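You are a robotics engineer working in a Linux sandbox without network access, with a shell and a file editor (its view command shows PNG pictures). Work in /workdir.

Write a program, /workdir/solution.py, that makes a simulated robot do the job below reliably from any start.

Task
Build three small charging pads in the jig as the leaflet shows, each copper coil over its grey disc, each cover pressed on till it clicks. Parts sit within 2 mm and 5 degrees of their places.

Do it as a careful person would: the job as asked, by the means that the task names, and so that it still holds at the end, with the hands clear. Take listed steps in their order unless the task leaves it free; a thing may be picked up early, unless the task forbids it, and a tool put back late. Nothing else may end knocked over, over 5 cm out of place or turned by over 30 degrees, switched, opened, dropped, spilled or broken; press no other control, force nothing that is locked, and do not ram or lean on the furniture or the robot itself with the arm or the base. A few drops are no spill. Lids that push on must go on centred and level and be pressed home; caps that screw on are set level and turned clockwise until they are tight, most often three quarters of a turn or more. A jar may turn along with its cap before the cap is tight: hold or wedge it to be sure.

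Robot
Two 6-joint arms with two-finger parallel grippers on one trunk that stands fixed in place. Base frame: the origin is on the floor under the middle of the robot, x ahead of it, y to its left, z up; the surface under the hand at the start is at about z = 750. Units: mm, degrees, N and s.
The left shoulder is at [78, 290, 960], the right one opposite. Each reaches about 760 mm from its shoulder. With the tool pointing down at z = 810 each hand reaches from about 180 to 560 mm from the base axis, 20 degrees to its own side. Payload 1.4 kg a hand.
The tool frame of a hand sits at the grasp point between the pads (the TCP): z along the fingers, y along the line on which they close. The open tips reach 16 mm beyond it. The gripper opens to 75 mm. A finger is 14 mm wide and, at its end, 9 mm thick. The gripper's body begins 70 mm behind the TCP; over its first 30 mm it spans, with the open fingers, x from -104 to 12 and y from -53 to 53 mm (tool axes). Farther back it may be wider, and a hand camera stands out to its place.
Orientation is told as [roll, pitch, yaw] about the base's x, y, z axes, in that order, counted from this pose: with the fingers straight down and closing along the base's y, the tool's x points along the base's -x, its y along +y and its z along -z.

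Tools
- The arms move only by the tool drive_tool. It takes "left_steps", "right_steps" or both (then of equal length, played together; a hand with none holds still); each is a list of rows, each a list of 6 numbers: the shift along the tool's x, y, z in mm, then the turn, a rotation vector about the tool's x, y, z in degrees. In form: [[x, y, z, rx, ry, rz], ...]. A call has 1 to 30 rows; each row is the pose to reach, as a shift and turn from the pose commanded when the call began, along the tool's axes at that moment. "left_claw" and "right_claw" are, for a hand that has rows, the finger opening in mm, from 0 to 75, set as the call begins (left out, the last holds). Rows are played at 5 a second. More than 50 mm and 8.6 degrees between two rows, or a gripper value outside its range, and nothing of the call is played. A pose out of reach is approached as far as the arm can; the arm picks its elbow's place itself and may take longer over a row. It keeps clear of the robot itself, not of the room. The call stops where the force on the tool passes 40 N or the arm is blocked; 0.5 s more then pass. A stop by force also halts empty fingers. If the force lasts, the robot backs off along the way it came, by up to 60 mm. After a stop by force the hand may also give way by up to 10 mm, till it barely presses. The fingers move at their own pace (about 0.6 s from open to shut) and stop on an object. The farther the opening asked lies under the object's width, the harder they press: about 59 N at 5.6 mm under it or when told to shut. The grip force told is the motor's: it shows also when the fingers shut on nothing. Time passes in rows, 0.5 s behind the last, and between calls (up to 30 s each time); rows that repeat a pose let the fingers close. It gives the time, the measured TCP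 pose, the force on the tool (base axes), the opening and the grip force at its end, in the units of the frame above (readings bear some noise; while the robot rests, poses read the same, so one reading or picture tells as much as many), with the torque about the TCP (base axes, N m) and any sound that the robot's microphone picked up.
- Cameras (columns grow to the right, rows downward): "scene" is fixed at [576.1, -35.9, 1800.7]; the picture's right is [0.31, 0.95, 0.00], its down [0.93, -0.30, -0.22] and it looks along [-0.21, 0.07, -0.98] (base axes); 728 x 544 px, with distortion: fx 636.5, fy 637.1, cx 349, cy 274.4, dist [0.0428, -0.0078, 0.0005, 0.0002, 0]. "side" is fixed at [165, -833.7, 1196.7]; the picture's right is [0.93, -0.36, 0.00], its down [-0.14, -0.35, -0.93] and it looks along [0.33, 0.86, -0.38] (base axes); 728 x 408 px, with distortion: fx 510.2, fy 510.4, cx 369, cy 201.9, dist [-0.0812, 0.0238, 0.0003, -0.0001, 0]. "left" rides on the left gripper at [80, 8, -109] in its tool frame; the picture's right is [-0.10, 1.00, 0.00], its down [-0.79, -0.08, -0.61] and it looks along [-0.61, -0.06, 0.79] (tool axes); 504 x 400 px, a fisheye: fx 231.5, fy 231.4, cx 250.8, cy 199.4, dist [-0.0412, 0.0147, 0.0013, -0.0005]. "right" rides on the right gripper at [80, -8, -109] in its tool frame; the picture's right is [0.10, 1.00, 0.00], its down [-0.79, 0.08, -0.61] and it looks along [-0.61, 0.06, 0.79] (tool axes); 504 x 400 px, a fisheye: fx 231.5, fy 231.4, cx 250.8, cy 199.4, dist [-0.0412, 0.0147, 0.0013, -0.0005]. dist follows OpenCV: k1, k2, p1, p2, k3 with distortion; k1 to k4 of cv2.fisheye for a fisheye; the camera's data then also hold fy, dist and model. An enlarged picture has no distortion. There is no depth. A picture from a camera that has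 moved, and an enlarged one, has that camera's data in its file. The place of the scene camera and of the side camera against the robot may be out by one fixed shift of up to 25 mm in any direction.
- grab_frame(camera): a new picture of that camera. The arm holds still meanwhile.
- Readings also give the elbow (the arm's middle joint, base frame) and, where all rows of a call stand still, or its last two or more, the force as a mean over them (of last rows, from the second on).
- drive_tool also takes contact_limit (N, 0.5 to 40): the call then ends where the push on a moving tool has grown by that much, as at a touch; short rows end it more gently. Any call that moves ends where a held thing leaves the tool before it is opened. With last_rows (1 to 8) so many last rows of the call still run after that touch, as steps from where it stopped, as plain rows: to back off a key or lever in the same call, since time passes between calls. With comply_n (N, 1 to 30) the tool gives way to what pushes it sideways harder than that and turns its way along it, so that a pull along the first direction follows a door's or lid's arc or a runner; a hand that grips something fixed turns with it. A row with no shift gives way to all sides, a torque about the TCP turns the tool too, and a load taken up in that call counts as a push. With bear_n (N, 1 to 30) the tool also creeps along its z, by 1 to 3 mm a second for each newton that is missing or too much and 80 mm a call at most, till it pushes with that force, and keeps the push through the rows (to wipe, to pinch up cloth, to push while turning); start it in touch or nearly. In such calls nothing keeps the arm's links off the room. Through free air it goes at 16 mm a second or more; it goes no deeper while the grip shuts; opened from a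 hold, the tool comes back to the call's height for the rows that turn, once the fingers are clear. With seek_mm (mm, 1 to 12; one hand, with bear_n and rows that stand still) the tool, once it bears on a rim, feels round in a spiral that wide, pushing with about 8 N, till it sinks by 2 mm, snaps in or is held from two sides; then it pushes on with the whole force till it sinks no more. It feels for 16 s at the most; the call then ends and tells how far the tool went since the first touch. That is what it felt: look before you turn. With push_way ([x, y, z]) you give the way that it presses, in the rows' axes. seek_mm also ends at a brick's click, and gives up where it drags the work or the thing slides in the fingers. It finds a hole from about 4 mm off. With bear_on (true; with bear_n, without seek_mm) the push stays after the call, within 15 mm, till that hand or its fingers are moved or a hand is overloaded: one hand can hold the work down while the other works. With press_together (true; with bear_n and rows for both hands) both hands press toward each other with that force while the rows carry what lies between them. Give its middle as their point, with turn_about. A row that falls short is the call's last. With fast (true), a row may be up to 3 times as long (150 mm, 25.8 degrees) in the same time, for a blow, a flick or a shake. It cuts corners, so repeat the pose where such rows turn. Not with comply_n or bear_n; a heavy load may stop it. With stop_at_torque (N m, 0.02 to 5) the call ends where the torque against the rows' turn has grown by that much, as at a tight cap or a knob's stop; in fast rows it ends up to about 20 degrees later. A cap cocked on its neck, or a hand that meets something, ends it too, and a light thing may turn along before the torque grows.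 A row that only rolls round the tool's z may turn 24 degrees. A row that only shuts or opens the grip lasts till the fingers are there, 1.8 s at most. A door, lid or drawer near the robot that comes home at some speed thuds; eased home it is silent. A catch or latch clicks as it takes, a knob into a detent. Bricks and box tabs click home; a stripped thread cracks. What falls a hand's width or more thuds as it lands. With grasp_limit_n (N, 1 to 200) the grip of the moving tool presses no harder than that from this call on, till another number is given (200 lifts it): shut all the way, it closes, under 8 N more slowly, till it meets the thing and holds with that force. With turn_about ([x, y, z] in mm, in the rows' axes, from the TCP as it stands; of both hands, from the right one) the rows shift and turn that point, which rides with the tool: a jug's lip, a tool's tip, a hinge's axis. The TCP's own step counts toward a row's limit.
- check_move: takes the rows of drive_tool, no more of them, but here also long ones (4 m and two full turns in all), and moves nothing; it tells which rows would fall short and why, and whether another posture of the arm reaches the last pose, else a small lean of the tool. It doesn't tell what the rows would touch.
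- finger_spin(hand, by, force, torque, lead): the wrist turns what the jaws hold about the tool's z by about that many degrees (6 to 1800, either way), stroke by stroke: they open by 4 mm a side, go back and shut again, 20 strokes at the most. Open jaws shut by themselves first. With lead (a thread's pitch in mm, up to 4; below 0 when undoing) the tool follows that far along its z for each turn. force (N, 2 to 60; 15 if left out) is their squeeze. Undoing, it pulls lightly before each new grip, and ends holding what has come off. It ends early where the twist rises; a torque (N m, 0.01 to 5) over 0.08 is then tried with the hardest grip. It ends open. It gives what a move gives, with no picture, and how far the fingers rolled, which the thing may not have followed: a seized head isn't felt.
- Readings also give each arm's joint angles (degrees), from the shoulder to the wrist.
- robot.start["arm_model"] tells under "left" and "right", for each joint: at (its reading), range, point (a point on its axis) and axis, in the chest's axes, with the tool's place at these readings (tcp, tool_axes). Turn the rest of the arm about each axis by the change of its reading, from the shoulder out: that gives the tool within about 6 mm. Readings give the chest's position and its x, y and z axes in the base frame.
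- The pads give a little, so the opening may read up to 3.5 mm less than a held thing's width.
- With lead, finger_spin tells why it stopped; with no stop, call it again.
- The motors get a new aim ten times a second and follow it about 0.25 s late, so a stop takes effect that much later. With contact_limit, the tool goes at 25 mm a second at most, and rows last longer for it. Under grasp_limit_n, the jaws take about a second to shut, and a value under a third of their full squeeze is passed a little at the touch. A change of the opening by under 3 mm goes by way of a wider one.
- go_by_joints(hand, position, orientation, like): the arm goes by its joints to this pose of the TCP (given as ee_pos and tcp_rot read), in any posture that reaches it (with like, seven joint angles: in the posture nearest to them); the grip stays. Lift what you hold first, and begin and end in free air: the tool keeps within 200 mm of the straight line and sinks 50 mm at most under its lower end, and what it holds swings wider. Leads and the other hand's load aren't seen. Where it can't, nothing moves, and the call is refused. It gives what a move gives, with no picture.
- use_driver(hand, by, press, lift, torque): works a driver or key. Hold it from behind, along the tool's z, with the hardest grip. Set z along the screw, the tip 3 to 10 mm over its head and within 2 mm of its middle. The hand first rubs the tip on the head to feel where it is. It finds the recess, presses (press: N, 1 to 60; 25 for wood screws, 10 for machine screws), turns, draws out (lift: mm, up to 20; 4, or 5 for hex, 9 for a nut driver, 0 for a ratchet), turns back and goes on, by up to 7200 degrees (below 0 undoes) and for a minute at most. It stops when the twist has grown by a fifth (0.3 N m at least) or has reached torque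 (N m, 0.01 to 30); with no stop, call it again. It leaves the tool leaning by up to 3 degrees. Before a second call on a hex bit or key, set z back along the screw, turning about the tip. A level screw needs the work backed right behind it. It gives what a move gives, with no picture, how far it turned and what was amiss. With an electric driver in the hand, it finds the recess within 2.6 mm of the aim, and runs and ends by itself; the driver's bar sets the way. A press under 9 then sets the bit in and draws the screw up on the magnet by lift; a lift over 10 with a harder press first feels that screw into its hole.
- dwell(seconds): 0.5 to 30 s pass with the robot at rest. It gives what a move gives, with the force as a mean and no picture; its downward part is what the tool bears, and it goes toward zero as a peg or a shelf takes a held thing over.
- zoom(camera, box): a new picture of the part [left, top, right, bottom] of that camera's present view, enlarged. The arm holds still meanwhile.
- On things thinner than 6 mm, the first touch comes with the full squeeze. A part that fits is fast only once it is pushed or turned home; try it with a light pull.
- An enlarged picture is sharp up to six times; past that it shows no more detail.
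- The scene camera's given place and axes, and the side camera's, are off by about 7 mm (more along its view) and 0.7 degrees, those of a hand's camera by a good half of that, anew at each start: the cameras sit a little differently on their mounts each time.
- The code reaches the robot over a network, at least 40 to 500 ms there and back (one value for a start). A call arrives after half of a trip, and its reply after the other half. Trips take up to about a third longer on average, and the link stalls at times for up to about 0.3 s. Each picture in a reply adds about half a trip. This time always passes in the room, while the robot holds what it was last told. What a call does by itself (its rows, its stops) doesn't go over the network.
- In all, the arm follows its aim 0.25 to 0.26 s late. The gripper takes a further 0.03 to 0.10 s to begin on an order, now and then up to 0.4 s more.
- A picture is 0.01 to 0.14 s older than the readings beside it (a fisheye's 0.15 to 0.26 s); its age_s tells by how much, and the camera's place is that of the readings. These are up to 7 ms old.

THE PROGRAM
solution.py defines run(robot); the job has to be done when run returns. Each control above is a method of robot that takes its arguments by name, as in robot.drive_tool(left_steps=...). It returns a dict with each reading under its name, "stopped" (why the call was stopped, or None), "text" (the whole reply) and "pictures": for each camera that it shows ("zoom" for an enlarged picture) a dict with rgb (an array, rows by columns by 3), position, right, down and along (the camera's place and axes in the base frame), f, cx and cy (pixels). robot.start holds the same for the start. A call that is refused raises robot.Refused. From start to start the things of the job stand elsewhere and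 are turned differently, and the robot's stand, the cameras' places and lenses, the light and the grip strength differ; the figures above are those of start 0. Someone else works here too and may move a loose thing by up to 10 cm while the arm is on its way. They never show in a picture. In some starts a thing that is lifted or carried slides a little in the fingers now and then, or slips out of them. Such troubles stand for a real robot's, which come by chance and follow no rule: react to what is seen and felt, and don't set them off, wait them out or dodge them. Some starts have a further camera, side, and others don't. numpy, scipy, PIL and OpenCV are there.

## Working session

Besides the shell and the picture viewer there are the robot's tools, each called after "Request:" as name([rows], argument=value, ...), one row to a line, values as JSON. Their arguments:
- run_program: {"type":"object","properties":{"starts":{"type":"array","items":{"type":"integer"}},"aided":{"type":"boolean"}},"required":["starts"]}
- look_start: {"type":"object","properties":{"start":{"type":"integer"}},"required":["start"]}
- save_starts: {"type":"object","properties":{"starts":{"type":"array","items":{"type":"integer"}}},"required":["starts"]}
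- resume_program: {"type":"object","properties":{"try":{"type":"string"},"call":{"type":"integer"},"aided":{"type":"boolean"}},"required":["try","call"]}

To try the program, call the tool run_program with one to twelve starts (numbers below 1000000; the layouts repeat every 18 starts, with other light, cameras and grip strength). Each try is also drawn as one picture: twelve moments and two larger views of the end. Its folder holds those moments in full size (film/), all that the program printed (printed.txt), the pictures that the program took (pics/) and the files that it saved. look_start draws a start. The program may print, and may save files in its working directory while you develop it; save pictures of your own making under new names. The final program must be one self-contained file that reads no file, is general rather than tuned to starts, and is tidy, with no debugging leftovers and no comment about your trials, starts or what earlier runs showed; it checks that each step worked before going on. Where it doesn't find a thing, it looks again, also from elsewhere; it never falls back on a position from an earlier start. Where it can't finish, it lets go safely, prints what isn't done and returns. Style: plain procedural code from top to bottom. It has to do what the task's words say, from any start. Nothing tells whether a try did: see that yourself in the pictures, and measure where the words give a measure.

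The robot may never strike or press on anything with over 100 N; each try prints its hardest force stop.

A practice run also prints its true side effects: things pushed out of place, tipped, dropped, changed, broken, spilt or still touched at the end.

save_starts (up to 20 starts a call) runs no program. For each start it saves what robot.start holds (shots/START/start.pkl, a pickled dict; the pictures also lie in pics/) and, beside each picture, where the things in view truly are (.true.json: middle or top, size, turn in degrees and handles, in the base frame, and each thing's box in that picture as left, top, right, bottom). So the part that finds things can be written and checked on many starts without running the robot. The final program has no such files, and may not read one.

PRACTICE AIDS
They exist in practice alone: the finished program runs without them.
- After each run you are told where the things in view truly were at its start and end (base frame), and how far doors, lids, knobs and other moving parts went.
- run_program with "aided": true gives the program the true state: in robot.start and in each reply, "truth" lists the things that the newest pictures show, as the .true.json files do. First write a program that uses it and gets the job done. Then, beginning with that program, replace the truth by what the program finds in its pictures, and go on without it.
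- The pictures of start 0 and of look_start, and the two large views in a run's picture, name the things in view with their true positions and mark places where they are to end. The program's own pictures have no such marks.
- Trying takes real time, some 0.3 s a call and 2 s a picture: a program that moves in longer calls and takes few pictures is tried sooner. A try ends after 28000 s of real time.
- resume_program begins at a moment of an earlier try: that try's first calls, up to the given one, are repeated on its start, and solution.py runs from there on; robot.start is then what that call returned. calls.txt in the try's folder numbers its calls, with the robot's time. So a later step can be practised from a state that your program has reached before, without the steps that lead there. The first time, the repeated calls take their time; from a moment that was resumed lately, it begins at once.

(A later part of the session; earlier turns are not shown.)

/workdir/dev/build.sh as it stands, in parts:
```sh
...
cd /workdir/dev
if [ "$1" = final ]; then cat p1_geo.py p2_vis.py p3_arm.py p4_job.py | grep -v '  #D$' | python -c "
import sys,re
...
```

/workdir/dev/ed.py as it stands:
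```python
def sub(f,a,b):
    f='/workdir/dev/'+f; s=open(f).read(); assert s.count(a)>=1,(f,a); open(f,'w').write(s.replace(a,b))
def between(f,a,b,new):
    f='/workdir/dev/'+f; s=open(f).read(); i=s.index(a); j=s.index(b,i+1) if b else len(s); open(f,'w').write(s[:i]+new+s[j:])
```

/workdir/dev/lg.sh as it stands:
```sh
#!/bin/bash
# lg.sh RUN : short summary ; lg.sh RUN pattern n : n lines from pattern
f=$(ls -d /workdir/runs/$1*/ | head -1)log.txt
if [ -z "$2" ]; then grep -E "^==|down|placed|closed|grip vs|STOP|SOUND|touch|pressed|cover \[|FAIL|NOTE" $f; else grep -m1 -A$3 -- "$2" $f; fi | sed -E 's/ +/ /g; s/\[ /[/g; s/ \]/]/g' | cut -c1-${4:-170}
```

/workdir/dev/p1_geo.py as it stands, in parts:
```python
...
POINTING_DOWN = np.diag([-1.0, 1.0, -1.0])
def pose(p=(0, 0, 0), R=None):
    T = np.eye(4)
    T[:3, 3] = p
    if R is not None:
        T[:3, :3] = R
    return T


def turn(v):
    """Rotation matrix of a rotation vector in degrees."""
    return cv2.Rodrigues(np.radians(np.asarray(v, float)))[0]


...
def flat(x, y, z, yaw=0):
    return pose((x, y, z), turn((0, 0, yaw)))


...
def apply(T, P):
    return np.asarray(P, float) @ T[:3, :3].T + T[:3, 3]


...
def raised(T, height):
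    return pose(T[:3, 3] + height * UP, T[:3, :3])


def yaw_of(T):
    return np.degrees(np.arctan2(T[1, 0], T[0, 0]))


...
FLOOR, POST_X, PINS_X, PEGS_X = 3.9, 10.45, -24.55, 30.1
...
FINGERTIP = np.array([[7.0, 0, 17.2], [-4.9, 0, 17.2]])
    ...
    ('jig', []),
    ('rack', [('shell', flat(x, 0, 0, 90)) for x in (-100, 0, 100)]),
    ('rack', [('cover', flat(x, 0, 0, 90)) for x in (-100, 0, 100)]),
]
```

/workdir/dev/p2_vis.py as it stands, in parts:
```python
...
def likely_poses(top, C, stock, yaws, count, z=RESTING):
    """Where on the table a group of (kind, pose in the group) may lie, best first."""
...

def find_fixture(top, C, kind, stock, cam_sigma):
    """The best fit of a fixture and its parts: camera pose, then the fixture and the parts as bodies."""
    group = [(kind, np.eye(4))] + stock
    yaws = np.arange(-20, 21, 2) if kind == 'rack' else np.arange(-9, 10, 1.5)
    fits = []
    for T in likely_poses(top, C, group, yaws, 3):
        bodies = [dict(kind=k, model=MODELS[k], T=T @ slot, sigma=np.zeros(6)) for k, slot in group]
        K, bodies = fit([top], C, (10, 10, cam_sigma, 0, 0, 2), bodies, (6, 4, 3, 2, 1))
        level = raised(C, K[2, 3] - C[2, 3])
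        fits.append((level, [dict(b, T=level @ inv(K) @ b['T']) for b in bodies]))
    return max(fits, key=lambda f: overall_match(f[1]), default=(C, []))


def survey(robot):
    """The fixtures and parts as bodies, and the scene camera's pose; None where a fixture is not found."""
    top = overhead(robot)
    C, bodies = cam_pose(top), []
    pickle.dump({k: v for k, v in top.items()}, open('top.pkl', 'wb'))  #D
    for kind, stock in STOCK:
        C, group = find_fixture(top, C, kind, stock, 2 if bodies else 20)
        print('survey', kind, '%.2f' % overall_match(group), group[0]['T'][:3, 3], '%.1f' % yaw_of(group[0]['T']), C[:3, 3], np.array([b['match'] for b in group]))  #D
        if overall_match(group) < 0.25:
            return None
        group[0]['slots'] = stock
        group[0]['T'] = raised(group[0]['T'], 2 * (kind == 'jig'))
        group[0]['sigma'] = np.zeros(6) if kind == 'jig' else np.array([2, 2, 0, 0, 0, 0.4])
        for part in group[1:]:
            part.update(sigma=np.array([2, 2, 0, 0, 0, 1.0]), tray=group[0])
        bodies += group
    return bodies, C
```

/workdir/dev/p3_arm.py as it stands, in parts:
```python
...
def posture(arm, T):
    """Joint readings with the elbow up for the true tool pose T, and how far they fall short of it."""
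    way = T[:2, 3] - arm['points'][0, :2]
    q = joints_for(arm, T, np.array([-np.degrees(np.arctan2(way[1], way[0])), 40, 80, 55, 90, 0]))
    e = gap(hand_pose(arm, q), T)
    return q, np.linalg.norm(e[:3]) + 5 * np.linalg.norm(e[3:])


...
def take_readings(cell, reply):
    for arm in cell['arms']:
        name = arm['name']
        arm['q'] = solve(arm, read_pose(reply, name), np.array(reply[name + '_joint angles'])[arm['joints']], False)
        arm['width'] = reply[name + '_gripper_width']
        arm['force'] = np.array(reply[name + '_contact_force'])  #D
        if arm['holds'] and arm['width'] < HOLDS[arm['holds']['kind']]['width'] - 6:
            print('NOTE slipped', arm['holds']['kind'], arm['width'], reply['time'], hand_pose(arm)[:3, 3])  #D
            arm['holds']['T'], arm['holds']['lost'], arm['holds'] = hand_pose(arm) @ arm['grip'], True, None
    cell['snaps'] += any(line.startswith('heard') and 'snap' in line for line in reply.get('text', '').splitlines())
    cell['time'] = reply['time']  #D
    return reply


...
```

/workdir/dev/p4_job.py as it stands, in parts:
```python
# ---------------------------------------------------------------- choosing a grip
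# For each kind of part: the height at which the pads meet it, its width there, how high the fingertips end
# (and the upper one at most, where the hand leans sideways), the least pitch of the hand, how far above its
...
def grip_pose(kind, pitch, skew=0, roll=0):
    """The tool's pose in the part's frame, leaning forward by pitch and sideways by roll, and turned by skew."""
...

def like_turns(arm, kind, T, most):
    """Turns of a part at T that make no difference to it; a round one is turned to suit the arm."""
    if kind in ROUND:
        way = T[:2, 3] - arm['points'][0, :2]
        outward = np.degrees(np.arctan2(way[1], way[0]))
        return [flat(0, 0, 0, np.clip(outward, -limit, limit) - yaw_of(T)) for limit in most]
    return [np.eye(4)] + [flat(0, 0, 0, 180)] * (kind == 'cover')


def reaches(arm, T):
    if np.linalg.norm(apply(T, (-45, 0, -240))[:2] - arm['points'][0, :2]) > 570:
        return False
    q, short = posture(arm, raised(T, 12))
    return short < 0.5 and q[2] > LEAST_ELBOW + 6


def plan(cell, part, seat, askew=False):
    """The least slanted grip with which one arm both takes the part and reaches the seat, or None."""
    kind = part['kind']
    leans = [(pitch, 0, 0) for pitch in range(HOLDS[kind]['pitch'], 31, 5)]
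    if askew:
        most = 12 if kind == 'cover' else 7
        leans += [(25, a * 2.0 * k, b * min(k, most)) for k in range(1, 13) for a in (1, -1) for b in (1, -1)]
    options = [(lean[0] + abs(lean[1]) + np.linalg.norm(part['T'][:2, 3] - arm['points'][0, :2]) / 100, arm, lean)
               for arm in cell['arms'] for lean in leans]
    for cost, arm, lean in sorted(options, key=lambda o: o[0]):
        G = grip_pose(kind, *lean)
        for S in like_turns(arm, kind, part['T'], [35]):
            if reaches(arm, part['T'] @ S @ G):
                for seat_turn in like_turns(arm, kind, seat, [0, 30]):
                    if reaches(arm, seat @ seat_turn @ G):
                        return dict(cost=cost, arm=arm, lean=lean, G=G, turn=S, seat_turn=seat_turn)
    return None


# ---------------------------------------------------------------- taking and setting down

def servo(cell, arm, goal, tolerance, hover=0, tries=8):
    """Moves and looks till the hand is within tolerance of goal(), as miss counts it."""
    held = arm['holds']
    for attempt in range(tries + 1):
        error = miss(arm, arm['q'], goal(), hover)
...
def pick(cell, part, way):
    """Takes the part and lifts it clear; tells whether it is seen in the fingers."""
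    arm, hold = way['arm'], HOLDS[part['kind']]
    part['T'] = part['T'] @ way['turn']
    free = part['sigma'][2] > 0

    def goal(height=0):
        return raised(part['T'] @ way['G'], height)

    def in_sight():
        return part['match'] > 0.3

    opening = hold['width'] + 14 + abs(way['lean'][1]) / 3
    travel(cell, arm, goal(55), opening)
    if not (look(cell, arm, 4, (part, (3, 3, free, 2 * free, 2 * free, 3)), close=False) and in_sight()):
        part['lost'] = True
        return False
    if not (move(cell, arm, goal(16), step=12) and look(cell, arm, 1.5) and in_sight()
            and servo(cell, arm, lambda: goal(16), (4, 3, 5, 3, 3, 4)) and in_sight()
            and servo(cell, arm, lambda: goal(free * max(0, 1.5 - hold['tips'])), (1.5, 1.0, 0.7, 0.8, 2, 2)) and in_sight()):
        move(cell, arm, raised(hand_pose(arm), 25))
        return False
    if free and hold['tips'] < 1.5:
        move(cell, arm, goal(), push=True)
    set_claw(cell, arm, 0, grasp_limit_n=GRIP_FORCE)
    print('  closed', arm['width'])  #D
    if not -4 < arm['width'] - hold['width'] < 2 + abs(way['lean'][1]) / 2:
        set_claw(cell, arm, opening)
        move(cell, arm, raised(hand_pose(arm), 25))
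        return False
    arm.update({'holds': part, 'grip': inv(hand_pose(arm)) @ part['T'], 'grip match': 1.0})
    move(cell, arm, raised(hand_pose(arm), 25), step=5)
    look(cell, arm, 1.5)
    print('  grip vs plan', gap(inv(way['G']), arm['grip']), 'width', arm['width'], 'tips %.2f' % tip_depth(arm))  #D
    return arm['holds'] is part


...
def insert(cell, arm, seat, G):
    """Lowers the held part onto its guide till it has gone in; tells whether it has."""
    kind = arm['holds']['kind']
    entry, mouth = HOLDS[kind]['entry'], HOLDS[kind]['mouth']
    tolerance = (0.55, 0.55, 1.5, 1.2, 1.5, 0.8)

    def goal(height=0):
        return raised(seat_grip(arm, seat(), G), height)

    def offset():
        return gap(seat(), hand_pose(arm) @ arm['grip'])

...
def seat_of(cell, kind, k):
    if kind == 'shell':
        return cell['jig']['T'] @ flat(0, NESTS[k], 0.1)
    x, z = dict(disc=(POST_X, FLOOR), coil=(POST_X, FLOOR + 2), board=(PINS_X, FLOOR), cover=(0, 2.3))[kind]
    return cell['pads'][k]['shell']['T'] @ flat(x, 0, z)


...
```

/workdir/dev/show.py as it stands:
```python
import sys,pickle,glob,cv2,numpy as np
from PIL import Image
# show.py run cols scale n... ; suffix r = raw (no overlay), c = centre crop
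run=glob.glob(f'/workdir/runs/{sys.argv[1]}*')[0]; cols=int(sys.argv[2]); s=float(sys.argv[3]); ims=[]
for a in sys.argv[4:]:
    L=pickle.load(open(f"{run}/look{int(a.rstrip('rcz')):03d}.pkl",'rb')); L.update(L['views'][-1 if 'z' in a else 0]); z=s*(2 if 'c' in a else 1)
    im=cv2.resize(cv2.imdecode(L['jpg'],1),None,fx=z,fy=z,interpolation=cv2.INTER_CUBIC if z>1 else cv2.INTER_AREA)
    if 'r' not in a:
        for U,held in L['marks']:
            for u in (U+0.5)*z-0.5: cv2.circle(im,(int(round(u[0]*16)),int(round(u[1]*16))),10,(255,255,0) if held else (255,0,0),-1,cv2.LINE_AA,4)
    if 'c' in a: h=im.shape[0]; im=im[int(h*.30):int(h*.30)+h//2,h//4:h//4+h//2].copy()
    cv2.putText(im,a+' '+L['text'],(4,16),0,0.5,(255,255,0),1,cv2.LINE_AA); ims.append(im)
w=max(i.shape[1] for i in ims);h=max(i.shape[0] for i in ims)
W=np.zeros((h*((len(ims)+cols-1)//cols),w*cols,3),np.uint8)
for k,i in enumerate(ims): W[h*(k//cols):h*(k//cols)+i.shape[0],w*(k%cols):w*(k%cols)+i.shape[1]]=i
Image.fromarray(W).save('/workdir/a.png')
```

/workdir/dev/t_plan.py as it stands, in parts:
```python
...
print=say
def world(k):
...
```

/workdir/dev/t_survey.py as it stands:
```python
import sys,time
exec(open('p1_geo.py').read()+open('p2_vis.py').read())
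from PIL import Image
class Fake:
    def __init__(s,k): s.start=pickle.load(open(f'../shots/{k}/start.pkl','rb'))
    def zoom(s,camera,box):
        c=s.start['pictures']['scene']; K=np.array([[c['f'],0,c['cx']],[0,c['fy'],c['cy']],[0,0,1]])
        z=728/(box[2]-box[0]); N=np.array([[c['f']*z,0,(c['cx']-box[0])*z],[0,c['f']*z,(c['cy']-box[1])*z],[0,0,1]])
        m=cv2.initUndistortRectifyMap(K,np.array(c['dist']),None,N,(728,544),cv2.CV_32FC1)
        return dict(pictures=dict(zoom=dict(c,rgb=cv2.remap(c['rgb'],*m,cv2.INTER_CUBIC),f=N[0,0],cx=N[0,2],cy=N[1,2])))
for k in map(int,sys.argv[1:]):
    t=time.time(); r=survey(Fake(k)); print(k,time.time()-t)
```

```bash
cd /workdir/dev; cat > t_far.py <<'E'
from t_plan import *
def ok(arm,T,least):
    if np.linalg.norm(apply(T,(-45,0,-240))[:2]-arm['points'][0,:2])>570: return False
    arm['limits'][0,2]=least-6; q,short=posture(arm,raised(T,12)); return short<.5 and q[2]>least
for k,kind in ((3,'cover'),(14,'cover'),(13,'shell'),(7,'shell'),(16,'shell')):
    cell=world(k); p=sorted([b for b in cell['bodies'] if b['kind']==kind],key=lambda b:b['T'][0,3])[2]; arm=cell['arms'][int(p['T'][1,3]<0)]
    for least in (33,24):
      s=''
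      for skew in (0,8,16,24):
        best=None
        for roll in range(0,24):
            for pitch,S,a,b in itertools.product((10,0,25,-12),like_turns(arm,kind,p['T'],[0]),(1,-1),(1,-1)):
                if ok(arm,p['T']@S@grip_pose(kind,pitch,skew*a,roll*b),least): best=(roll,pitch); break
            if best: break
        s+=' skew %d: %s'%(skew,best)
      print(k,kind,least,s)
E
OMP_NUM_THREADS=1 python t_far.py; OMP_NUM_THREADS=1 python t_survey.py 0 3 7 12; sed -E 's/ +/ /g' log.txt; rm -f log.txt
```

```text
3 cover 33  skew 0: (18, 10) skew 8: (16, 25) skew 16: (14, -12) skew 24: (11, -12)
3 cover 24  skew 0: (17, 10) skew 8: (15, 25) skew 16: (13, 25) skew 24: (10, -12)
14 cover 33  skew 0: (10, 25) skew 8: (8, 25) skew 16: (5, -12) skew 24: (2, -12)
14 cover 24  skew 0: (9, 0) skew 8: (7, 25) skew 16: (4, -12) skew 24: (1, -12)
13 shell 33  skew 0: (13, 10) skew 8: (11, 25) skew 16: (9, 25) skew 24: (7, 25)
13 shell 24  skew 0: (12, 10) skew 8: (10, 25) skew 16: (8, 25) skew 24: (6, 25)
7 shell 33  skew 0: (9, 10) skew 8: (7, 25) skew 16: (5, 25) skew 24: (3, 25)
7 shell 24  skew 0: (8, 10) skew 8: (6, 25) skew 16: (4, 25) skew 24: (2, 25)
16 shell 33  skew 0: (8, 0) skew 8: (5, -12) skew 16: (2, -12) skew 24: (5, 25)
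16 shell 24  skew 0: (6, -12) skew 8: (3, -12) skew 16: (0, -12) skew 24: (4, 25)
survey peg board 0.42 [479.4 -31.74 766. ] 1.0 [ 576.1 -35.9 1812.13] [0.68 0.35 0.36 0.43 0.31 0.31 0.34 0.35 0.32 0.34]
survey jig 0.40 [338.11 -29.26 766. ] 0.5 [ 576.1 -35.9 1807.77] [0.41]
survey rack 0.35 [443.82 315.23 766. ] -3.5 [ 576.1 -35.9 1814.05] [0.48 0.33 0.32 0.34]
survey rack 0.60 [ 447.92 -348.01 766. ] -3.3 [ 576.1 -35.9 1811.22] [0.59 0.56 0.62 0.65]
0 17.099671840667725
survey peg board 0.44 [570.52 33.92 766. ] 0.9 [ 698.9 312. 2135.4] [0.68 0.51 0.4 0.4 0.35 0.37 0.33 0.36 0.34 0.34]
survey jig 0.44 [416.49 48.05 766. ] 0.1 [ 698.9 312. 2133.05] [0.44]
survey rack 0.46 [491.59 388.38 766. ] 5.0 [ 698.9 312. 2137.75] [0.58 0.44 0.43 0.44]
survey rack 0.60 [ 570.88 -272.16 766. ] 2.6 [ 698.9 312. 2137.58] [0.57 0.58 0.63 0.66]
3 13.051181316375732
survey peg board 0.40 [564.47 -7.18 766. ] 0.6 [ 7.3 246.7 2100.13] [0.57 0.34 0.32 0.35 0.17 0.37 0.41 0.35 0.36 0.35]
survey jig 0.47 [408.84 -1.61 766. ] -0.3 [ 7.3 246.7 2096.38] [0.47]
survey rack 0.43 [527.91 337.21 766. ] -0.2 [ 7.3 246.7 2102.74] [0.61 0.34 0.4 0.45]
survey rack 0.28 [529.18 337.39 766. ] -0.2 [ 7.3 246.7 2105.87] [0.61 0.15 0.19 0.22]
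7 11.144020795822144
survey peg board 0.39 [515.84 36.35 766. ] -0.4 [ 605.8 16.2 2171.62] [0.62 0.42 0.4 0.5 0.28 0.27 0.25 0.3 0.3 0.29]
survey jig 0.39 [368.1 23.09 766. ] 0.1 [ 605.8 16.2 2169.8] [0.39]
survey rack 0.29 [449.31 368.53 766. ] 3.2 [ 605.8 16.2 2173.56] [0.33 0.24 0.34 0.29]
survey rack 0.57 [ 444.75 -282.11 766. ] 8.0 [ 605.8 16.2 2173.31] [0.59 0.52 0.57 0.61]
12 9.686077117919922
```

```bash
cd /workdir/dev; python - <<'E'
from ed import *
between('p4_job.py','# For each kind of part','def like_turns','''# A hold tells where the pads meet a part (x, z), how wide it is there, how high the fingertips end (and the
# upper one at most, where the hand leans sideways) and the least pitch of the hand.

HOLDS = {
    'shell': dict(x=0, z=1.2, width=56, tips=-4.5, upper=0, pitch=0),
    'disc': dict(x=0, z=1, width=45, tips=-1.8, upper=0, pitch=10),
    'coil': dict(x=0, z=0.9, width=40, tips=-1.4, upper=0, pitch=10),
    'board': dict(x=0, z=0.8, width=44, tips=-1.8, upper=0, pitch=0),
    'cover': dict(x=0, z=5.5, width=56, tips=1.5, upper=5.5, pitch=0),
}
POST_HOLD = dict(x=POST_X, z=7, width=8.7, tips=FLOOR + 1, upper=9)
ROUND = ('disc', 'coil')
GRIP_FORCE = 22
# How far above its seat a part first meets what guides it, and the height at which it must be centred on it.
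ENTRY = {'shell': (4.7, 2.7), 'disc': (6.0, 4.5), 'coil': (4.0, 2.6), 'board': (5.4, 4.0), 'cover': (2.4, 1.0)}


def grip_pose(hold, pitch, skew, roll):
    """The tool's pose in the part's frame, leaning forward by pitch and sideways by roll, and turned by skew."""
    R = turn((0, 0, skew)) @ turn((roll, 0, 0)) @ turn((0, -pitch, 0)) @ POINTING_DOWN
    pad = np.array([1 + np.clip(pitch / 4, -3, 3), 0, 0])
    tips = min(hold['tips'], hold['upper'] - abs(R[2, 1]) * hold['width'] / 2)
    pad[2] = (hold['z'] + ((FINGERTIP - pad) @ R[2]).min() - tips) / R[2, 2]
    return pose(np.array([hold['x'], 0, hold['z']]) - R @ pad, R)


''')
between('p4_job.py','def plan(cell','# ---------------------------------------------------------------- taking','''def plan(cell, part, seat, askew=False):
    """The least slanted grip with which one arm both takes the part and reaches the seat, or None.

    askew allows grips that reach farther but only do for carrying.
    """
    kind = part['kind']
    grips = [(HOLDS[kind], (pitch, 0, 0)) for pitch in range(HOLDS[kind]['pitch'], 31 if kind in ROUND else 26, 5)]
    if askew and kind == 'shell':
        grips += [(POST_HOLD, (pitch, skew, 0)) for pitch in range(0, 31, 5) for skew in (90, -90)]
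    if askew and kind == 'cover':
        grips += [(HOLDS[kind], (pitch, a * 1.2 * k, b * k))
                  for k in range(1, 18) for pitch in (0, -12, 20) for a in (1, -1) for b in (1, -1)]
    options = [(abs(lean[0]) + 10 * abs(lean[2]) + np.linalg.norm(part['T'][:2, 3] - arm['points'][0, :2]) / 100, arm, hold, lean)
               for arm in cell['arms'] for hold, lean in grips]
    for cost, arm, hold, lean in sorted(options, key=lambda o: o[0]):
        G = grip_pose(hold, *lean)
        for S in like_turns(arm, kind, part['T'], [35]):
            if reaches(arm, part['T'] @ S @ G):
                for seat_turn in like_turns(arm, kind, seat, [0, 30]):
                    if reaches(arm, seat @ seat_turn @ G):
                        return dict(cost=cost, arm=arm, hold=hold, lean=lean, G=G, turn=S, seat_turn=seat_turn)
    return None


''')
sub('p4_job.py',"arm, hold = way['arm'], HOLDS[part['kind']]","arm, hold = way['arm'], way['hold']")
sub('p4_job.py',"opening = hold['width'] + 14 + abs(way['lean'][1]) / 3","opening = hold['width'] + 14 + abs(way['lean'][2]) / 4")
sub('p4_job.py',"2 + abs(way['lean'][1]) / 2","2 + abs(way['lean'][2]) / 2")
sub('p4_job.py',"'grip match': 1.0})","'grip match': 1.0, 'slip width': hold['width'] - 5.5})")
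sub('p4_job.py',"HOLDS[kind]['entry'], HOLDS[kind]['mouth']","ENTRY[kind]")
sub('p3_arm.py',"HOLDS[arm['holds']['kind']]['width'] - 6","arm['slip width']")
sub('p2_vis.py','def find_fixture(top, C, kind, stock, cam_sigma):\n    """The best fit of a fixture and its parts: camera pose, then the fixture and the parts as bodies."""','def find_fixture(top, C, kind, stock, known):\n    """The best fit of a fixture and its parts, away from the known bodies: the camera\'s pose and the new bodies."""')
sub('p2_vis.py','''    for T in likely_poses(top, C, group, yaws, 3):
''','''    places = [T for T in likely_poses(top, C, group, yaws, 8) if all(np.linalg.norm((b['T'] - T)[:2, 3]) > 60 for b in known)]
    for T in places[:3]:
''')
sub('p2_vis.py','(10, 10, cam_sigma, 0, 0, 2)','(10, 10, 2 if known else 20, 0, 0, 2)')
sub('p2_vis.py','kind, stock, 2 if bodies else 20)','kind, stock, bodies)')
sub('p1_geo.py',"""    ('rack', [('shell', flat(x, 0, 0, 90)) for x in (-100, 0, 100)]),
    ('rack', [('cover', flat(x, 0, 0, 90)) for x in (-100, 0, 100)]),
""","""    ('rack', [('cover', flat(x, 0, 0, 90)) for x in (-100, 0, 100)]),
    ('rack', [('shell', flat(x, 0, 0, 90)) for x in (-100, 0, 100)]),
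""")
E
./build.sh; OMP_NUM_THREADS=1 python - <<'E'
from t_plan import *
for k in (1,2,3,5,7,10,13,14,16):
    cell=world(k); s=''
    for kind in ('shell','cover'):
        P=sorted([b for b in cell['bodies'] if b['kind']==kind],key=lambda b:b['T'][0,3])
        w=[plan(cell,P[2],seat_of(cell,kind,n)) for n in range(3)]; f=plan(cell,P[2],P[0]['T'],True)
        s+=' | %s %s %s %s'%(kind,[x and x['lean'][0] for x in w],f and np.round(f['lean']),f and '%.0f'%yaw_of(P[2]['T']@f['turn']@f['G']@pose(R=POINTING_DOWN)))
    print(k,s)
E
```

```text
1335 solution.py
1  | shell [None, None, None] [ 15 -90   0] -6 | cover [None, None, None] [ 0.  5. -4.] 103
2  | shell [None, None, None] [ 20 -90   0] 3 | cover [None, None, None] [ 0.  4. -3.] 97
3  | shell [None, None, None] [ 15 -90   0] 5 | cover [None, None, None] [-12.  17. -14.] 107
5  | shell [0, 0, 20] [0 0 0] 89 | cover [None, None, None] [ 0.  5. -4.] 96
7  | shell [None, None, None] [ 20 -90   0] -0 | cover [10, 0, 0] [0 0 0] 90
10  | shell [None, None, None] [ 20 -90   0] -10 | cover [5, 0, 0] [0 0 0] 93
13  | shell [None, None, None] [ 25 -90   0] -10 | cover [None, None, None] [ 0.  1. -1.] 92
14  | shell [0, 0, 0] [0 0 0] 83 | cover [None, None, None] [  0. -11.   9.] -101
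16  | shell [None, None, None] [ 20 -90   0] 1 | cover [0, 0, 0] [0 0 0] 91
```

Request:
run_program(starts=[1,3,6,7,13,14], aided=true)

```text
start 1: the program ran to its end; ended at 1810 s after 758 calls; force stops 0; side effects: mini coil3 is still touched; picture: runs/019_start1/film.png
truly, at the start (base frame, mm): bottom shell middle [389.0, 327.0, 771.0], turned -6.0 degrees; ferrite disc middle [588.0, 194.0, 767.0], turned -90.0 degrees; copper coil middle [586.0, -34.0, 767.0], turned -90.0 degrees; circuit board middle [510.0, 105.0, 768.0], turned -90.0 degrees; bottom shell middle [488.0, 317.0, 771.0], turned -6.0 degrees; ferrite disc middle [587.0, 118.0, 767.0], turned -90.0 degrees; copper coil middle [585.0, -110.0, 767.0], turned -90.0 degrees; circuit board middle [509.0, 5.0, 768.0], turned -90.0 degrees; bottom shell middle [588.0, 307.0, 771.0], turned -6.0 degrees; ferrite disc middle [586.0, 42.0, 767.0], turned -90.0 degrees; copper coil middle [585.0, -186.0, 767.0], turned -90.0 degrees; circuit board middle [508.0, -95.0, 768.0], turned -90.0 degrees; top cover middle [411.0, -331.0, 771.0], turned 8.0 degrees; top cover middle [510.0, -316.0, 771.0], turned 8.0 degrees; top cover middle [609.0, -302.0, 771.0], turned 8.0 degrees; shell board middle [489.0, 323.0, 758.0], turned -96.0 degrees
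truly, at the end (base frame, mm): bottom shell middle [400.0, 90.0, 773.0], turned -90.0 degrees; ferrite disc middle [416.0, 90.0, 773.0], turned -81.0 degrees; copper coil middle [586.0, -34.0, 767.0], turned -90.0 degrees; circuit board middle [510.0, 105.0, 768.0], turned -90.0 degrees; bottom shell middle [400.0, -10.0, 773.0], turned -90.0 degrees; ferrite disc middle [417.0, -10.0, 773.0], turned -74.0 degrees; copper coil middle [585.0, -110.0, 767.0], turned -90.0 degrees; circuit board middle [509.0, 5.0, 768.0], turned -90.0 degrees; bottom shell middle [400.0, -110.0, 773.0], turned -90.0 degrees; ferrite disc middle [417.0, -110.0, 773.0], turned -49.0 degrees; copper coil middle [305.0, -441.0, 924.0], turned -100.0 degrees; circuit board middle [508.0, -95.0, 768.0], turned -90.0 degrees; top cover middle [411.0, -331.0, 771.0], turned 8.0 degrees; top cover middle [510.0, -316.0, 771.0], turned 8.0 degrees; top cover middle [609.0, -302.0, 771.0], turned 8.0 degrees; post cap middle [375.0, 445.0, 757.0], turned -90.0 degrees
[['shell', 'disc'], ['shell', 'disc'], ['shell']] 0

start 3: the program ran to its end; ended at 566 s after 343 calls; force stops 0; side effects: none; picture: runs/019_start3/film.png
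truly, at the start (base frame, mm): bottom shell middle [383.0, 365.0, 771.0], turned 5.0 degrees; ferrite disc middle [587.0, 216.0, 767.0], turned -89.0 degrees; copper coil middle [591.0, -12.0, 767.0], turned -89.0 degrees; circuit board middle [512.0, 125.0, 768.0], turned -89.0 degrees; bottom shell middle [482.0, 374.0, 771.0], turned 5.0 degrees; ferrite disc middle [588.0, 140.0, 767.0], turned -89.0 degrees; copper coil middle [592.0, -88.0, 767.0], turned -89.0 degrees; circuit board middle [513.0, 25.0, 768.0], turned -89.0 degrees; bottom shell middle [582.0, 382.0, 771.0], turned 5.0 degrees; ferrite disc middle [590.0, 64.0, 767.0], turned -89.0 degrees; copper coil middle [593.0, -164.0, 767.0], turned -89.0 degrees; circuit board middle [515.0, -75.0, 768.0], turned -89.0 degrees; top cover middle [461.0, -283.0, 771.0], turned 3.0 degrees; top cover middle [561.0, -279.0, 771.0], turned 3.0 degrees; top cover middle [660.0, -274.0, 771.0], turned 3.0 degrees; shell board middle [482.0, 380.0, 758.0], turned -85.0 degrees
truly, at the end (base frame, mm): bottom shell middle [409.0, 239.0, 755.0], turned -49.0 degrees; ferrite disc middle [587.0, 216.0, 767.0], turned -89.0 degrees; copper coil middle [591.0, -12.0, 767.0], turned -89.0 degrees; circuit board middle [512.0, 125.0, 768.0], turned -89.0 degrees; bottom shell middle [482.0, 374.0, 771.0], turned 5.0 degrees; ferrite disc middle [588.0, 140.0, 767.0], turned -89.0 degrees; copper coil middle [592.0, -88.0, 767.0], turned -89.0 degrees; circuit board middle [513.0, 25.0, 768.0], turned -89.0 degrees; bottom shell middle [583.0, 384.0, 771.0], turned 7.0 degrees; ferrite disc middle [590.0, 64.0, 767.0], turned -89.0 degrees; copper coil middle [593.0, -164.0, 767.0], turned -89.0 degrees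; circuit board middle [515.0, -75.0, 768.0], turned -89.0 degrees; top cover middle [461.0, -283.0, 771.0], turned 3.0 degrees; top cover middle [561.0, -279.0, 771.0], turned 3.0 degrees; top cover middle [660.0, -274.0, 771.0], turned 3.0 degrees; post cap middle [375.0, 495.0, 757.0], turned -90.0 degrees
[[], [], []] 0

start 6: the program ran to its end; ended at 1941 s after 1057 calls; force stops 0; side effects: mini cover1 is still touched; picture: runs/019_start6/film.png
truly, at the start (base frame, mm): bottom shell middle [373.0, 256.0, 771.0], turned 1.0 degrees; ferrite disc middle [542.0, 141.0, 767.0], turned -91.0 degrees; copper coil middle [539.0, -87.0, 767.0], turned -91.0 degrees; circuit board middle [464.0, 52.0, 768.0], turned -91.0 degrees; bottom shell middle [473.0, 257.0, 771.0], turned 1.0 degrees; ferrite disc middle [541.0, 65.0, 767.0], turned -91.0 degrees; copper coil middle [538.0, -163.0, 767.0], turned -91.0 degrees; circuit board middle [463.0, -48.0, 768.0], turned -91.0 degrees; bottom shell middle [573.0, 259.0, 771.0], turned 1.0 degrees; ferrite disc middle [540.0, -11.0, 767.0], turned -91.0 degrees; copper coil middle [537.0, -239.0, 767.0], turned -91.0 degrees; circuit board middle [461.0, -148.0, 768.0], turned -91.0 degrees; top cover middle [328.0, -371.0, 771.0], turned 4.0 degrees; top cover middle [427.0, -364.0, 771.0], turned 4.0 degrees; top cover middle [527.0, -357.0, 771.0], turned 4.0 degrees; cover board middle [427.0, -364.0, 758.0], turned -86.0 degrees
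truly, at the end (base frame, mm): bottom shell middle [350.0, -160.0, 773.0], turned -90.0 degrees; ferrite disc middle [367.0, 40.0, 773.0], turned -79.0 degrees; copper coil middle [539.0, -87.0, 767.0], turned -91.0 degrees; circuit board middle [332.0, 41.0, 774.0], turned -91.0 degrees; bottom shell middle [350.0, 40.0, 773.0], turned -90.0 degrees; ferrite disc middle [366.0, -59.0, 773.0], turned -64.0 degrees; copper coil middle [366.0, -60.0, 775.0], turned -102.0 degrees; circuit board middle [463.0, -48.0, 768.0], turned -91.0 degrees; bottom shell middle [350.0, -60.0, 773.0], turned -90.0 degrees; ferrite disc middle [348.0, -111.0, 765.0], turned -114.0 degrees; copper coil middle [367.0, 40.0, 775.0], turned -101.0 degrees; circuit board middle [332.0, -59.0, 774.0], turned -89.0 degrees; top cover middle [267.0, -453.0, 945.0], turned -90.0 degrees; top cover middle [427.0, -364.0, 771.0], turned 4.0 degrees; top cover middle [527.0, -357.0, 771.0], turned 4.0 degrees; post cap middle [325.0, 395.0, 757.0], turned -90.0 degrees
[['shell', 'disc', 'coil', 'board'], ['shell', 'disc', 'coil', 'board'], ['shell']] 0

start 7: the program ran to its end; ended at 1464 s after 778 calls; force stops 0; side effects: mini ferrite3 is still touched; picture: runs/019_start7/film.png
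truly, at the start (base frame, mm): bottom shell middle [422.0, 323.0, 771.0], turned 0.0 degrees; ferrite disc middle [588.0, 176.0, 767.0], turned -89.0 degrees; copper coil middle [591.0, -52.0, 767.0], turned -89.0 degrees; circuit board middle [512.0, 85.0, 768.0], turned -89.0 degrees; bottom shell middle [522.0, 323.0, 771.0], turned 0.0 degrees; ferrite disc middle [589.0, 100.0, 767.0], turned -89.0 degrees; copper coil middle [593.0, -128.0, 767.0], turned -89.0 degrees; circuit board middle [514.0, -15.0, 768.0], turned -89.0 degrees; bottom shell middle [622.0, 324.0, 771.0], turned 0.0 degrees; ferrite disc middle [590.0, 24.0, 767.0], turned -89.0 degrees; copper coil middle [594.0, -204.0, 767.0], turned -89.0 degrees; circuit board middle [515.0, -115.0, 768.0], turned -89.0 degrees; top cover middle [370.0, -310.0, 771.0], turned 0.0 degrees; top cover middle [470.0, -309.0, 771.0], turned 0.0 degrees; top cover middle [570.0, -308.0, 771.0], turned 0.0 degrees; post cap middle [375.0, 445.0, 757.0], turned -90.0 degrees
truly, at the end (base frame, mm): bottom shell middle [400.0, 90.0, 773.0], turned -90.0 degrees; ferrite disc middle [416.0, 91.0, 773.0], turned -77.0 degrees; copper coil middle [592.0, -52.0, 767.0], turned -89.0 degrees; circuit board middle [512.0, 85.0, 768.0], turned -89.0 degrees; bottom shell middle [400.0, -10.0, 773.0], turned -90.0 degrees; ferrite disc middle [464.0, -31.0, 764.0], turned -86.0 degrees; copper coil middle [593.0, -128.0, 767.0], turned -89.0 degrees; circuit board middle [514.0, -15.0, 768.0], turned -89.0 degrees; bottom shell middle [400.0, -110.0, 773.0], turned -90.0 degrees; ferrite disc middle [268.0, 440.0, 937.0], turned -61.0 degrees; copper coil middle [594.0, -204.0, 767.0], turned -89.0 degrees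; circuit board middle [515.0, -115.0, 768.0], turned -89.0 degrees; top cover middle [370.0, -310.0, 771.0], turned 0.0 degrees; top cover middle [470.0, -309.0, 771.0], turned 0.0 degrees; top cover middle [570.0, -308.0, 771.0], turned 0.0 degrees; post cap middle [375.0, 445.0, 757.0], turned -90.0 degrees
[['shell', 'disc'], ['shell'], ['shell']] 0

start 13: the program ran to its end; ended at 1212 s after 720 calls; force stops 0; side effects: mini ferrite1 is still touched; picture: runs/019_start13/film.png
truly, at the start (base frame, mm): bottom shell middle [440.0, 278.0, 771.0], turned -10.0 degrees; ferrite disc middle [590.0, 130.0, 767.0], turned -90.0 degrees; copper coil middle [590.0, -98.0, 767.0], turned -90.0 degrees; circuit board middle [513.0, 40.0, 768.0], turned -90.0 degrees; bottom shell middle [539.0, 260.0, 771.0], turned -10.0 degrees; ferrite disc middle [590.0, 54.0, 767.0], turned -90.0 degrees; copper coil middle [590.0, -174.0, 767.0], turned -90.0 degrees; circuit board middle [513.0, -60.0, 768.0], turned -90.0 degrees; bottom shell middle [637.0, 241.0, 771.0], turned -10.0 degrees; ferrite disc middle [590.0, -22.0, 767.0], turned -90.0 degrees; copper coil middle [590.0, -250.0, 767.0], turned -90.0 degrees; circuit board middle [513.0, -160.0, 768.0], turned -90.0 degrees; top cover middle [386.0, -384.0, 771.0], turned 1.0 degrees; top cover middle [486.0, -382.0, 771.0], turned 1.0 degrees; top cover middle [586.0, -381.0, 771.0], turned 1.0 degrees; post cap middle [375.0, 395.0, 757.0], turned -90.0 degrees
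truly, at the end (base frame, mm): bottom shell middle [400.0, -59.0, 773.0], turned -90.0 degrees; ferrite disc middle [212.0, 305.0, 783.0], turned -27.0 degrees; copper coil middle [590.0, -98.0, 767.0], turned -90.0 degrees; circuit board middle [513.0, 40.0, 768.0], turned -90.0 degrees; bottom shell middle [400.0, 40.0, 773.0], turned -90.0 degrees; ferrite disc middle [590.0, 54.0, 767.0], turned -90.0 degrees; copper coil middle [590.0, -174.0, 767.0], turned -90.0 degrees; circuit board middle [513.0, -60.0, 768.0], turned -90.0 degrees; bottom shell middle [441.0, 278.0, 771.0], turned -10.0 degrees; ferrite disc middle [590.0, -22.0, 767.0], turned -90.0 degrees; copper coil middle [590.0, -250.0, 767.0], turned -90.0 degrees; circuit board middle [513.0, -160.0, 768.0], turned -90.0 degrees; top cover middle [386.0, -384.0, 771.0], turned 1.0 degrees; top cover middle [486.0, -382.0, 771.0], turned 1.0 degrees; top cover middle [586.0, -381.0, 771.0], turned 1.0 degrees; post cap middle [375.0, 395.0, 757.0], turned -90.0 degrees
[['shell'], ['shell'], []] 0

start 14: the program ran to its end; ended at 1724 s after 666 calls; force stops 1, the hardest at 40 N; side effects: mini coil3 is still touched; picture: runs/019_start14/film.png
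truly, at the start (base frame, mm): bottom shell middle [343.0, 361.0, 771.0], turned -7.0 degrees; ferrite disc middle [526.0, 228.0, 767.0], turned -89.0 degrees; copper coil middle [530.0, 0.0, 767.0], turned -89.0 degrees; circuit board middle [451.0, 137.0, 768.0], turned -89.0 degrees; bottom shell middle [442.0, 349.0, 771.0], turned -7.0 degrees; ferrite disc middle [528.0, 152.0, 767.0], turned -89.0 degrees; copper coil middle [532.0, -76.0, 767.0], turned -89.0 degrees; circuit board middle [453.0, 37.0, 768.0], turned -89.0 degrees; bottom shell middle [542.0, 337.0, 771.0], turned -7.0 degrees; ferrite disc middle [529.0, 76.0, 767.0], turned -89.0 degrees; copper coil middle [533.0, -152.0, 767.0], turned -89.0 degrees; circuit board middle [454.0, -63.0, 768.0], turned -89.0 degrees; top cover middle [428.0, -263.0, 771.0], turned 0.0 degrees; top cover middle [528.0, -263.0, 771.0], turned 0.0 degrees; top cover middle [628.0, -264.0, 771.0], turned 0.0 degrees; post cap middle [325.0, 495.0, 757.0], turned -90.0 degrees
truly, at the end (base frame, mm): bottom shell middle [350.0, 140.0, 773.0], turned -90.0 degrees; ferrite disc middle [366.0, 140.0, 773.0], turned -78.0 degrees; copper coil middle [530.0, 0.0, 767.0], turned -76.0 degrees; circuit board middle [451.0, 137.0, 768.0], turned -89.0 degrees; bottom shell middle [350.0, 40.0, 773.0], turned -90.0 degrees; ferrite disc middle [366.0, 41.0, 773.0], turned -77.0 degrees; copper coil middle [532.0, -76.0, 767.0], turned -89.0 degrees; circuit board middle [454.0, 37.0, 768.0], turned -135.0 degrees; bottom shell middle [350.0, -60.0, 773.0], turned -90.0 degrees; ferrite disc middle [366.0, -59.0, 773.0], turned 27.0 degrees; copper coil middle [264.0, -512.0, 1049.0], turned -104.0 degrees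; circuit board middle [454.0, -63.0, 768.0], turned -89.0 degrees; top cover middle [428.0, -263.0, 771.0], turned 0.0 degrees; top cover middle [528.0, -263.0, 771.0], turned 0.0 degrees; top cover middle [628.0, -264.0, 771.0], turned 0.0 degrees; post cap middle [325.0, 495.0, 757.0], turned -90.0 degrees
[['shell', 'disc'], ['shell', 'disc'], ['shell', 'disc']] 0
```

```bash
cd /workdir; for s in 1 3; do echo "--- $s"; dev/lg.sh 019_start$s/ "" "" 110 | awk '{k=substr($0,1,7); if(k==p){c++; if(c<3)print}else{c=0;print}; p=k}' | head -70; done
```

```text
--- 1
--- 3grep: /workdir/runs/019_start1/film/log.txt: No such file or directory
grep: /workdir/runs/019_start3/film/log.txt: No such file or directory
```

```bash
cd /workdir; cat > dev/lg.sh <<'E'
#!/bin/bash
# lg.sh RUN : short summary ; lg.sh RUN pattern n [width] : n lines from pattern
f=/workdir/runs/$1/log.txt; [ -f $f ] || f=$(ls -d /workdir/runs/$1*/ | head -1)log.txt
if [ -z "$2" ]; then awk '/look /{l=$2} /^==|down|placed|closed|grip vs|STOP|SOUND|press|FAIL|NOTE/{print l,$0}' $f; else grep -m1 -A$3 -- "$2" $f; fi | sed -E 's/ +/ /g; s/\[ /[/g; s/ \]/]/g; s/(\.[0-9])[0-9]+/\1/g' | cut -c1-${4:-120}
E
dev/lg.sh 019_start1 | head -75; echo; dev/lg.sh 019_start3 | head -40
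```

```text
 == shell [394.9 326.6 766.] nest 0 left (0, 0, 0) 3.1
6 closed 55.1
7 grip vs plan [-0.0 0.0 -0.2 -0.1 -0.2 0.1] width 55.1 tips 4.8
12 down 2 [-0.2 0.3 0.1 0. 0.3 0.0] lowest 0.0 [-4.1 1.9 3.5]
13 placed [-0.1 0.3 0.0 -0.0 0.2 0.0] tilt 0.2
13 == shell [494.6 315.3 766.] nest 1 left (0, 0, 0) 85.0
17 closed 55.3
18 grip vs plan [0.3 -0.0 -0.3 1.9 -0.3 -0.0] width 55.3 tips 5.7
22 down 2 [-0.2 0.3 0.4 0.5 0.4 0.0] lowest 0.0 [-5.2 5. 2.1]
23 placed [-0.2 0.3 0.1 0.0 0.2 0.1] tilt 0.3
23 == shell [593.9 304.3 766.] nest 2 left (15, 0, 0) 149.1
33 closed 54.9
34 grip vs plan [-0.0 -0.0 0.4 2.1 -0.4 0.0] width 54.9 tips 5.1
34 NOTE grip changed [-0.0 0.1 -3.9 1.8 -1.1 0.6] 0.6 0.5
45 down 2 [1.4 -0.5 6.4 -0.0 0.0 -0.1] lowest 0.0 [-9.7 12. 1.]
46 down 7 [-0.2 0.2 0.0 -0.0 -0.0 -0.0] lowest 0.0 [-1.4 3.1 1.5]
47 placed [0.1 0.3 0.0 0.1 0.0 0.] tilt 0.1
47 == disc [592.0 186.0 766.] nest 0 left (15, 0, 0) 266.6
53 closed 43.3
54 grip vs plan [0.5 0.0 0.3 -2.4 -0.7 0.5] width 43.3 tips 2.2
60 down 2 [-0.2 0.1 2.9 -0.2 0.7 0.1] lowest 3.1 [-2.6 1.4 2.6]
61 placed [0.5 0.1 -1.0 -0.1 -0.5 0.2] tilt 0.6
61 == disc [590.4 109.9 766.] nest 1 left (20, 0, 0) 350.4
64 closed 43.9
65 grip vs plan [-3.7 -0.0 -2.3 -0.2 -0.2 -0.0] width 43.9 tips 5.3
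70 down 2 [-0.1 -0.5 5.2 -0.0 0.4 0.5] lowest 5.5 [-3.7 2.4 3.4]
71 placed [1.1 0.0 0.5 -1.5 -3.5 0.3] tilt 3.9
71 == disc [589.6 34.0 766.] nest 2 left (25, 0, 0) 418.7
79 closed 43.6
80 grip vs plan [-0.4 0.0 1.7 0.1 0.1 -0.4] width 43.6 tips 0.5
85 NOTE grip changed [33.7 -0.1 -0.3 0.0 28.3 0.3] 0.6 0.5
86 down 2 [33.5 0.0 0.7 0.3 28.7 -0.0] lowest 0.9 [-4.1 5.9 2.6]
87 NOTE grip changed [-0.3 0.9 -0.5 3.9 -3.9 -0.3] 0.5 0.6
91 NOTE grip changed [5.9 -6.0 -0.0 -0.9 1.1 0.1] 0.4 0.5
96 NOTE grip changed [-22.3 -0.3 -0.8 0.9 -1.3 0.5] 0.4 0.5
97 NOTE grip changed [58.2 4.6 -0.6 0.4 2.9 -0.0] 0.4 0.4
98 NOTE slipped disc 28.1 608.8 [347.9 -117.5 798.9]
98 STOPPED stopped in row 24 (left hand): the held thing left the tool; the commanded pose is now the measured one
98 FAIL lost disc
98 == coil [584.3 -193.4 766.] nest 0 right (15, 0, 0) 619.7
107 closed 38.6
107 NOTE grip changed [1.6 0.1 -1.0 -2.2 9.7 -0.1] 0.4 1.0
108 grip vs plan [0.4 -0.0 3.0 0.5 10.1 0.1] width 38.6 tips -1.0
112 NOTE grip changed [32.8 0.7 0.2 0.4 29.7 -0.0] 0.5 0.5
113 down 2 [31.8 0.2 0.2 -0. 29.9 -0.2] lowest 0.0 [-4.7 -5.6 2.5]
113 NOTE grip changed [-10.3 -0.5 -0.5 -0.3 -1.3 0.1] 0.4 0.5
114 NOTE grip changed [0.4 -0.2 1.7 0.5 -3.0 -0.1] 0.5 0.5
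115 NOTE grip changed [71.8 0.7 1.0 -1.0 -0.2 0.1] 0.5 0.5
116 NOTE grip changed [70.8 -3.7 0.8 0.8 -3.3 -0.1] 0.7 0.5
119 NOTE grip changed [-0.3 -0.4 -2.6 1.0 0.5 -0.1] 0.7 0.7
123 NOTE grip changed [-0.4 0.3 -2.7 1.9 0.0 -0.2] 0.5 0.7
124 NOTE grip changed [-0.3 -0.5 -2.0 -2.0 -6.9 -0.0] 0.3 0.5
126 NOTE grip changed [-1.1 0.2 -6.1 -0.8 -4.3 -0.0] 0.1 0.5
127 NOTE grip changed [0.8 -0.3 7.9 -1.7 4.7 0.2] 0.2 0.5
129 NOTE grip changed [-1.0 0.1 -5.7 -1.4 -3.0 -0.0] 0.1 0.5
130 NOTE grip changed [0.7 -2.0 6.2 -1.9 -3.3 -0.0] 0.1 0.5
132 NOTE grip changed [1.0 -1.1 8.3 6.7 4.7 -0.0] 0.5 0.5
135 NOTE grip changed [-0.1 1.2 -1.6 -3.3 0.5 0.4] 0.6 0.6
137 NOTE grip changed [-0.3 0.0 -2.8 -0.8 -0.2 0.0] 0.4 0.5
138 NOTE grip changed [-0.5 1.1 -2.8 -1.5 2.6 0.2] 0.6 0.5
139 NOTE grip changed [-0.4 -0.4 -3.2 -1.6 -1.6 0.1] 0.4 0.6
142 NOTE grip changed [-1.0 0.0 -6.3 -1.1 -0.7 0.1] 0.4 0.5
143 NOTE grip changed [-0.3 0.8 -1.8 -0.9 -4.0 0.0] 0.3 0.5
144 NOTE grip changed [1.3 0.0 4.6 0.3 5.6 -0.0] 0.4 0.5
145 NOTE grip changed [-0.7 0.0 -3.5 0.7 2.7 -0.1] 0.6 0.5
146 NOTE grip changed [-0.3 0.0 -2.5 -0.0 -1.9 0.0] 0.4 0.6
148 NOTE grip changed [-0.2 0.6 -1.2 -1.3 -5.5 0.1] 0.3 0.5
149 NOTE grip changed [-1.1 -0.0 -6.1 0.5 0.0 -0.0] 0.2 0.5
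150 NOTE grip changed [1.4 0.0 5.1 1.4 5.2 -0.2] 0.4 0.5
151 NOTE grip changed [-0.1 0.9 -0.5 -1.5 -5.7 0.1] 0.3 0.5
152 NOTE grip changed [0.2 -0.1 0.2 0.8 8.4 -0.0] 0.4 0.5
153 NOTE grip changed [-0.5 0.0 -3.6 -0.6 -2.3 0.0] 0.4 0.5
157 NOTE grip changed [-0.1 0. -0.5 -0.8 -6.4 0.0] 0.3 0.4
158 NOTE grip changed [-0.9 -0.0 -5.4 1.0 2.5 -0.1] 0.4 0.4
159 NOTE grip changed [-0.7 -0.0 -2.5 0.8 -3.1 -0.0] 0.0 0.4

 == shell [392.0 380.4 766.] nest 0 left (0, 0, 0) 3.1
7 closed 55.0
8 grip vs plan [0.0 0.0 -0.1 -0.4 0.7 -0.0] width 55.0 tips 4.9
8 NOTE slipped shell 40.1 62.7 [423.4 238.3 819.7]
8 STOPPED stopped in row 17 (left hand): the held thing left the tool; the commanded pose is now the measured one
8 FAIL lost shell
8 == shell [492.1 389.0 766.] nest 1 left (0, 0, 0) 69.8
18 == shell [491.9 389.0 766.] nest 1 left (0, 0, 0) 122.9
28 == shell [491.9 388.9 766.] nest 1 left (0, 0, 0) 167.9
38 == shell [491.8 388.9 766.] nest 1 left (0, 0, 0) 213.9
48 == shell [491.8 388.8 766.] nest 1 left (0, 0, 0) 256.8
58 == fetch [592.0 397.3 766.] left (15, -90, 0)
68 == fetch [592.1 397.6 766.] left (15, -90, 0)
78 == fetch [592.0 397.6 766.] left (15, -90, 0)
88 == fetch [592.2 398.0 766.] left (15, -90, 0)
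98 == fetch [592.5 398.1 766.] left (15, -90, 0)
```

```bash
cd /workdir; python dev/show.py 019_start1 4 0.75 65z 80z 84z 85z 107z 108z 111z 112z; dev/lg.sh 019_start1 "look 83 " 12 200
```

```text
 look 83 l 0.6 off [-0.2 0.1 -0.2 0.0 0. -0.0] pe:0.7/132 di:0.6/80 co:0.4/111 bo:0.5/93 bo:0.7/252 ji:0.6/522 ra:0.7/35 co:0.7/103 sh:0.5/213 sh:0.6/414 he:0.4/222 cpu 3.0
 servo [0.5 -1.2 -0.7 -0.4 -0.2 0.1]
 move 495.7s dq [0. 0. 0.2 0. 0. -0.2] miss [-0.0 0.1 -0.0 0.1 0.0 0.2] [-0.1 0.7 -0.8]
 look 84 l 0.6 off [-0.3 -0.4 -0.0 -0.1 -0.0 -0.0] pe:0.7/148 di:0.5/79 co:0.4/113 bo:0.5/92 bo:0.7/263 ji:0.7/542 ra:0.7/33 co:0.7/105 sh:0.5/233 sh:0.5/454 he:0.5/221 cpu 2.4
 servo [-1.2 0.0 1.0 -0.0 0.3 0.1]
 move 501.0s dq [0. 0. 0. -0.2 0.3 0.] miss [0.0 -0.0 0.0 -0.0 -0.1 0.0] [-0.8 -0.9 0.2]
 look 85 l 0.6 off [0.4 0.3 -0.1 -0.0 0.0 0.0] pe:0.8/149 di:0.5/80 co:0.4/113 bo:0.5/92 bo:0.7/260 ji:0.6/531 ra:0.7/34 co:0.7/105 sh:0.5/219 sh:0.6/443 he:0.5/221 cpu 2.2
 servo [-0.2 -0.6 0.7 -0.2 -0.0 0.2]
 move 506.2s dq [0. 1.0 0. 0. 0. 0.] miss [0.0 -0.0 -0.0 -0.1 -0.0 -0.0] [0.3 -1.1 0.8]
 NOTE grip changed [33.7 -0.1 -0.3 0.0 28.3 0.3] 0.6 0.5
 look 86 l 0.6 off [0.4 0.4 1.0 -0. -0.1 0.0] pe:0.7/112 di:0.6/80 co:0.4/113 bo:0.5/91 bo:0.7/268 ji:0.7/664 ra:0.7/28 co:0.7/116 sh:0.5/215 sh:0.5/578 he:0.5/168 cpu 2.9
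 down 2 [33.5 0.0 0.7 0.3 28.7 -0.0] lowest 0.9 [-4.1 5.9 2.6]
 move 512.5s dq [0. -0.9 0. 0. 0. 0.] miss [-0.0 0.5 0.3 -0.2 0.0 -0.0] [-1.0 2.2 -6.8]
```

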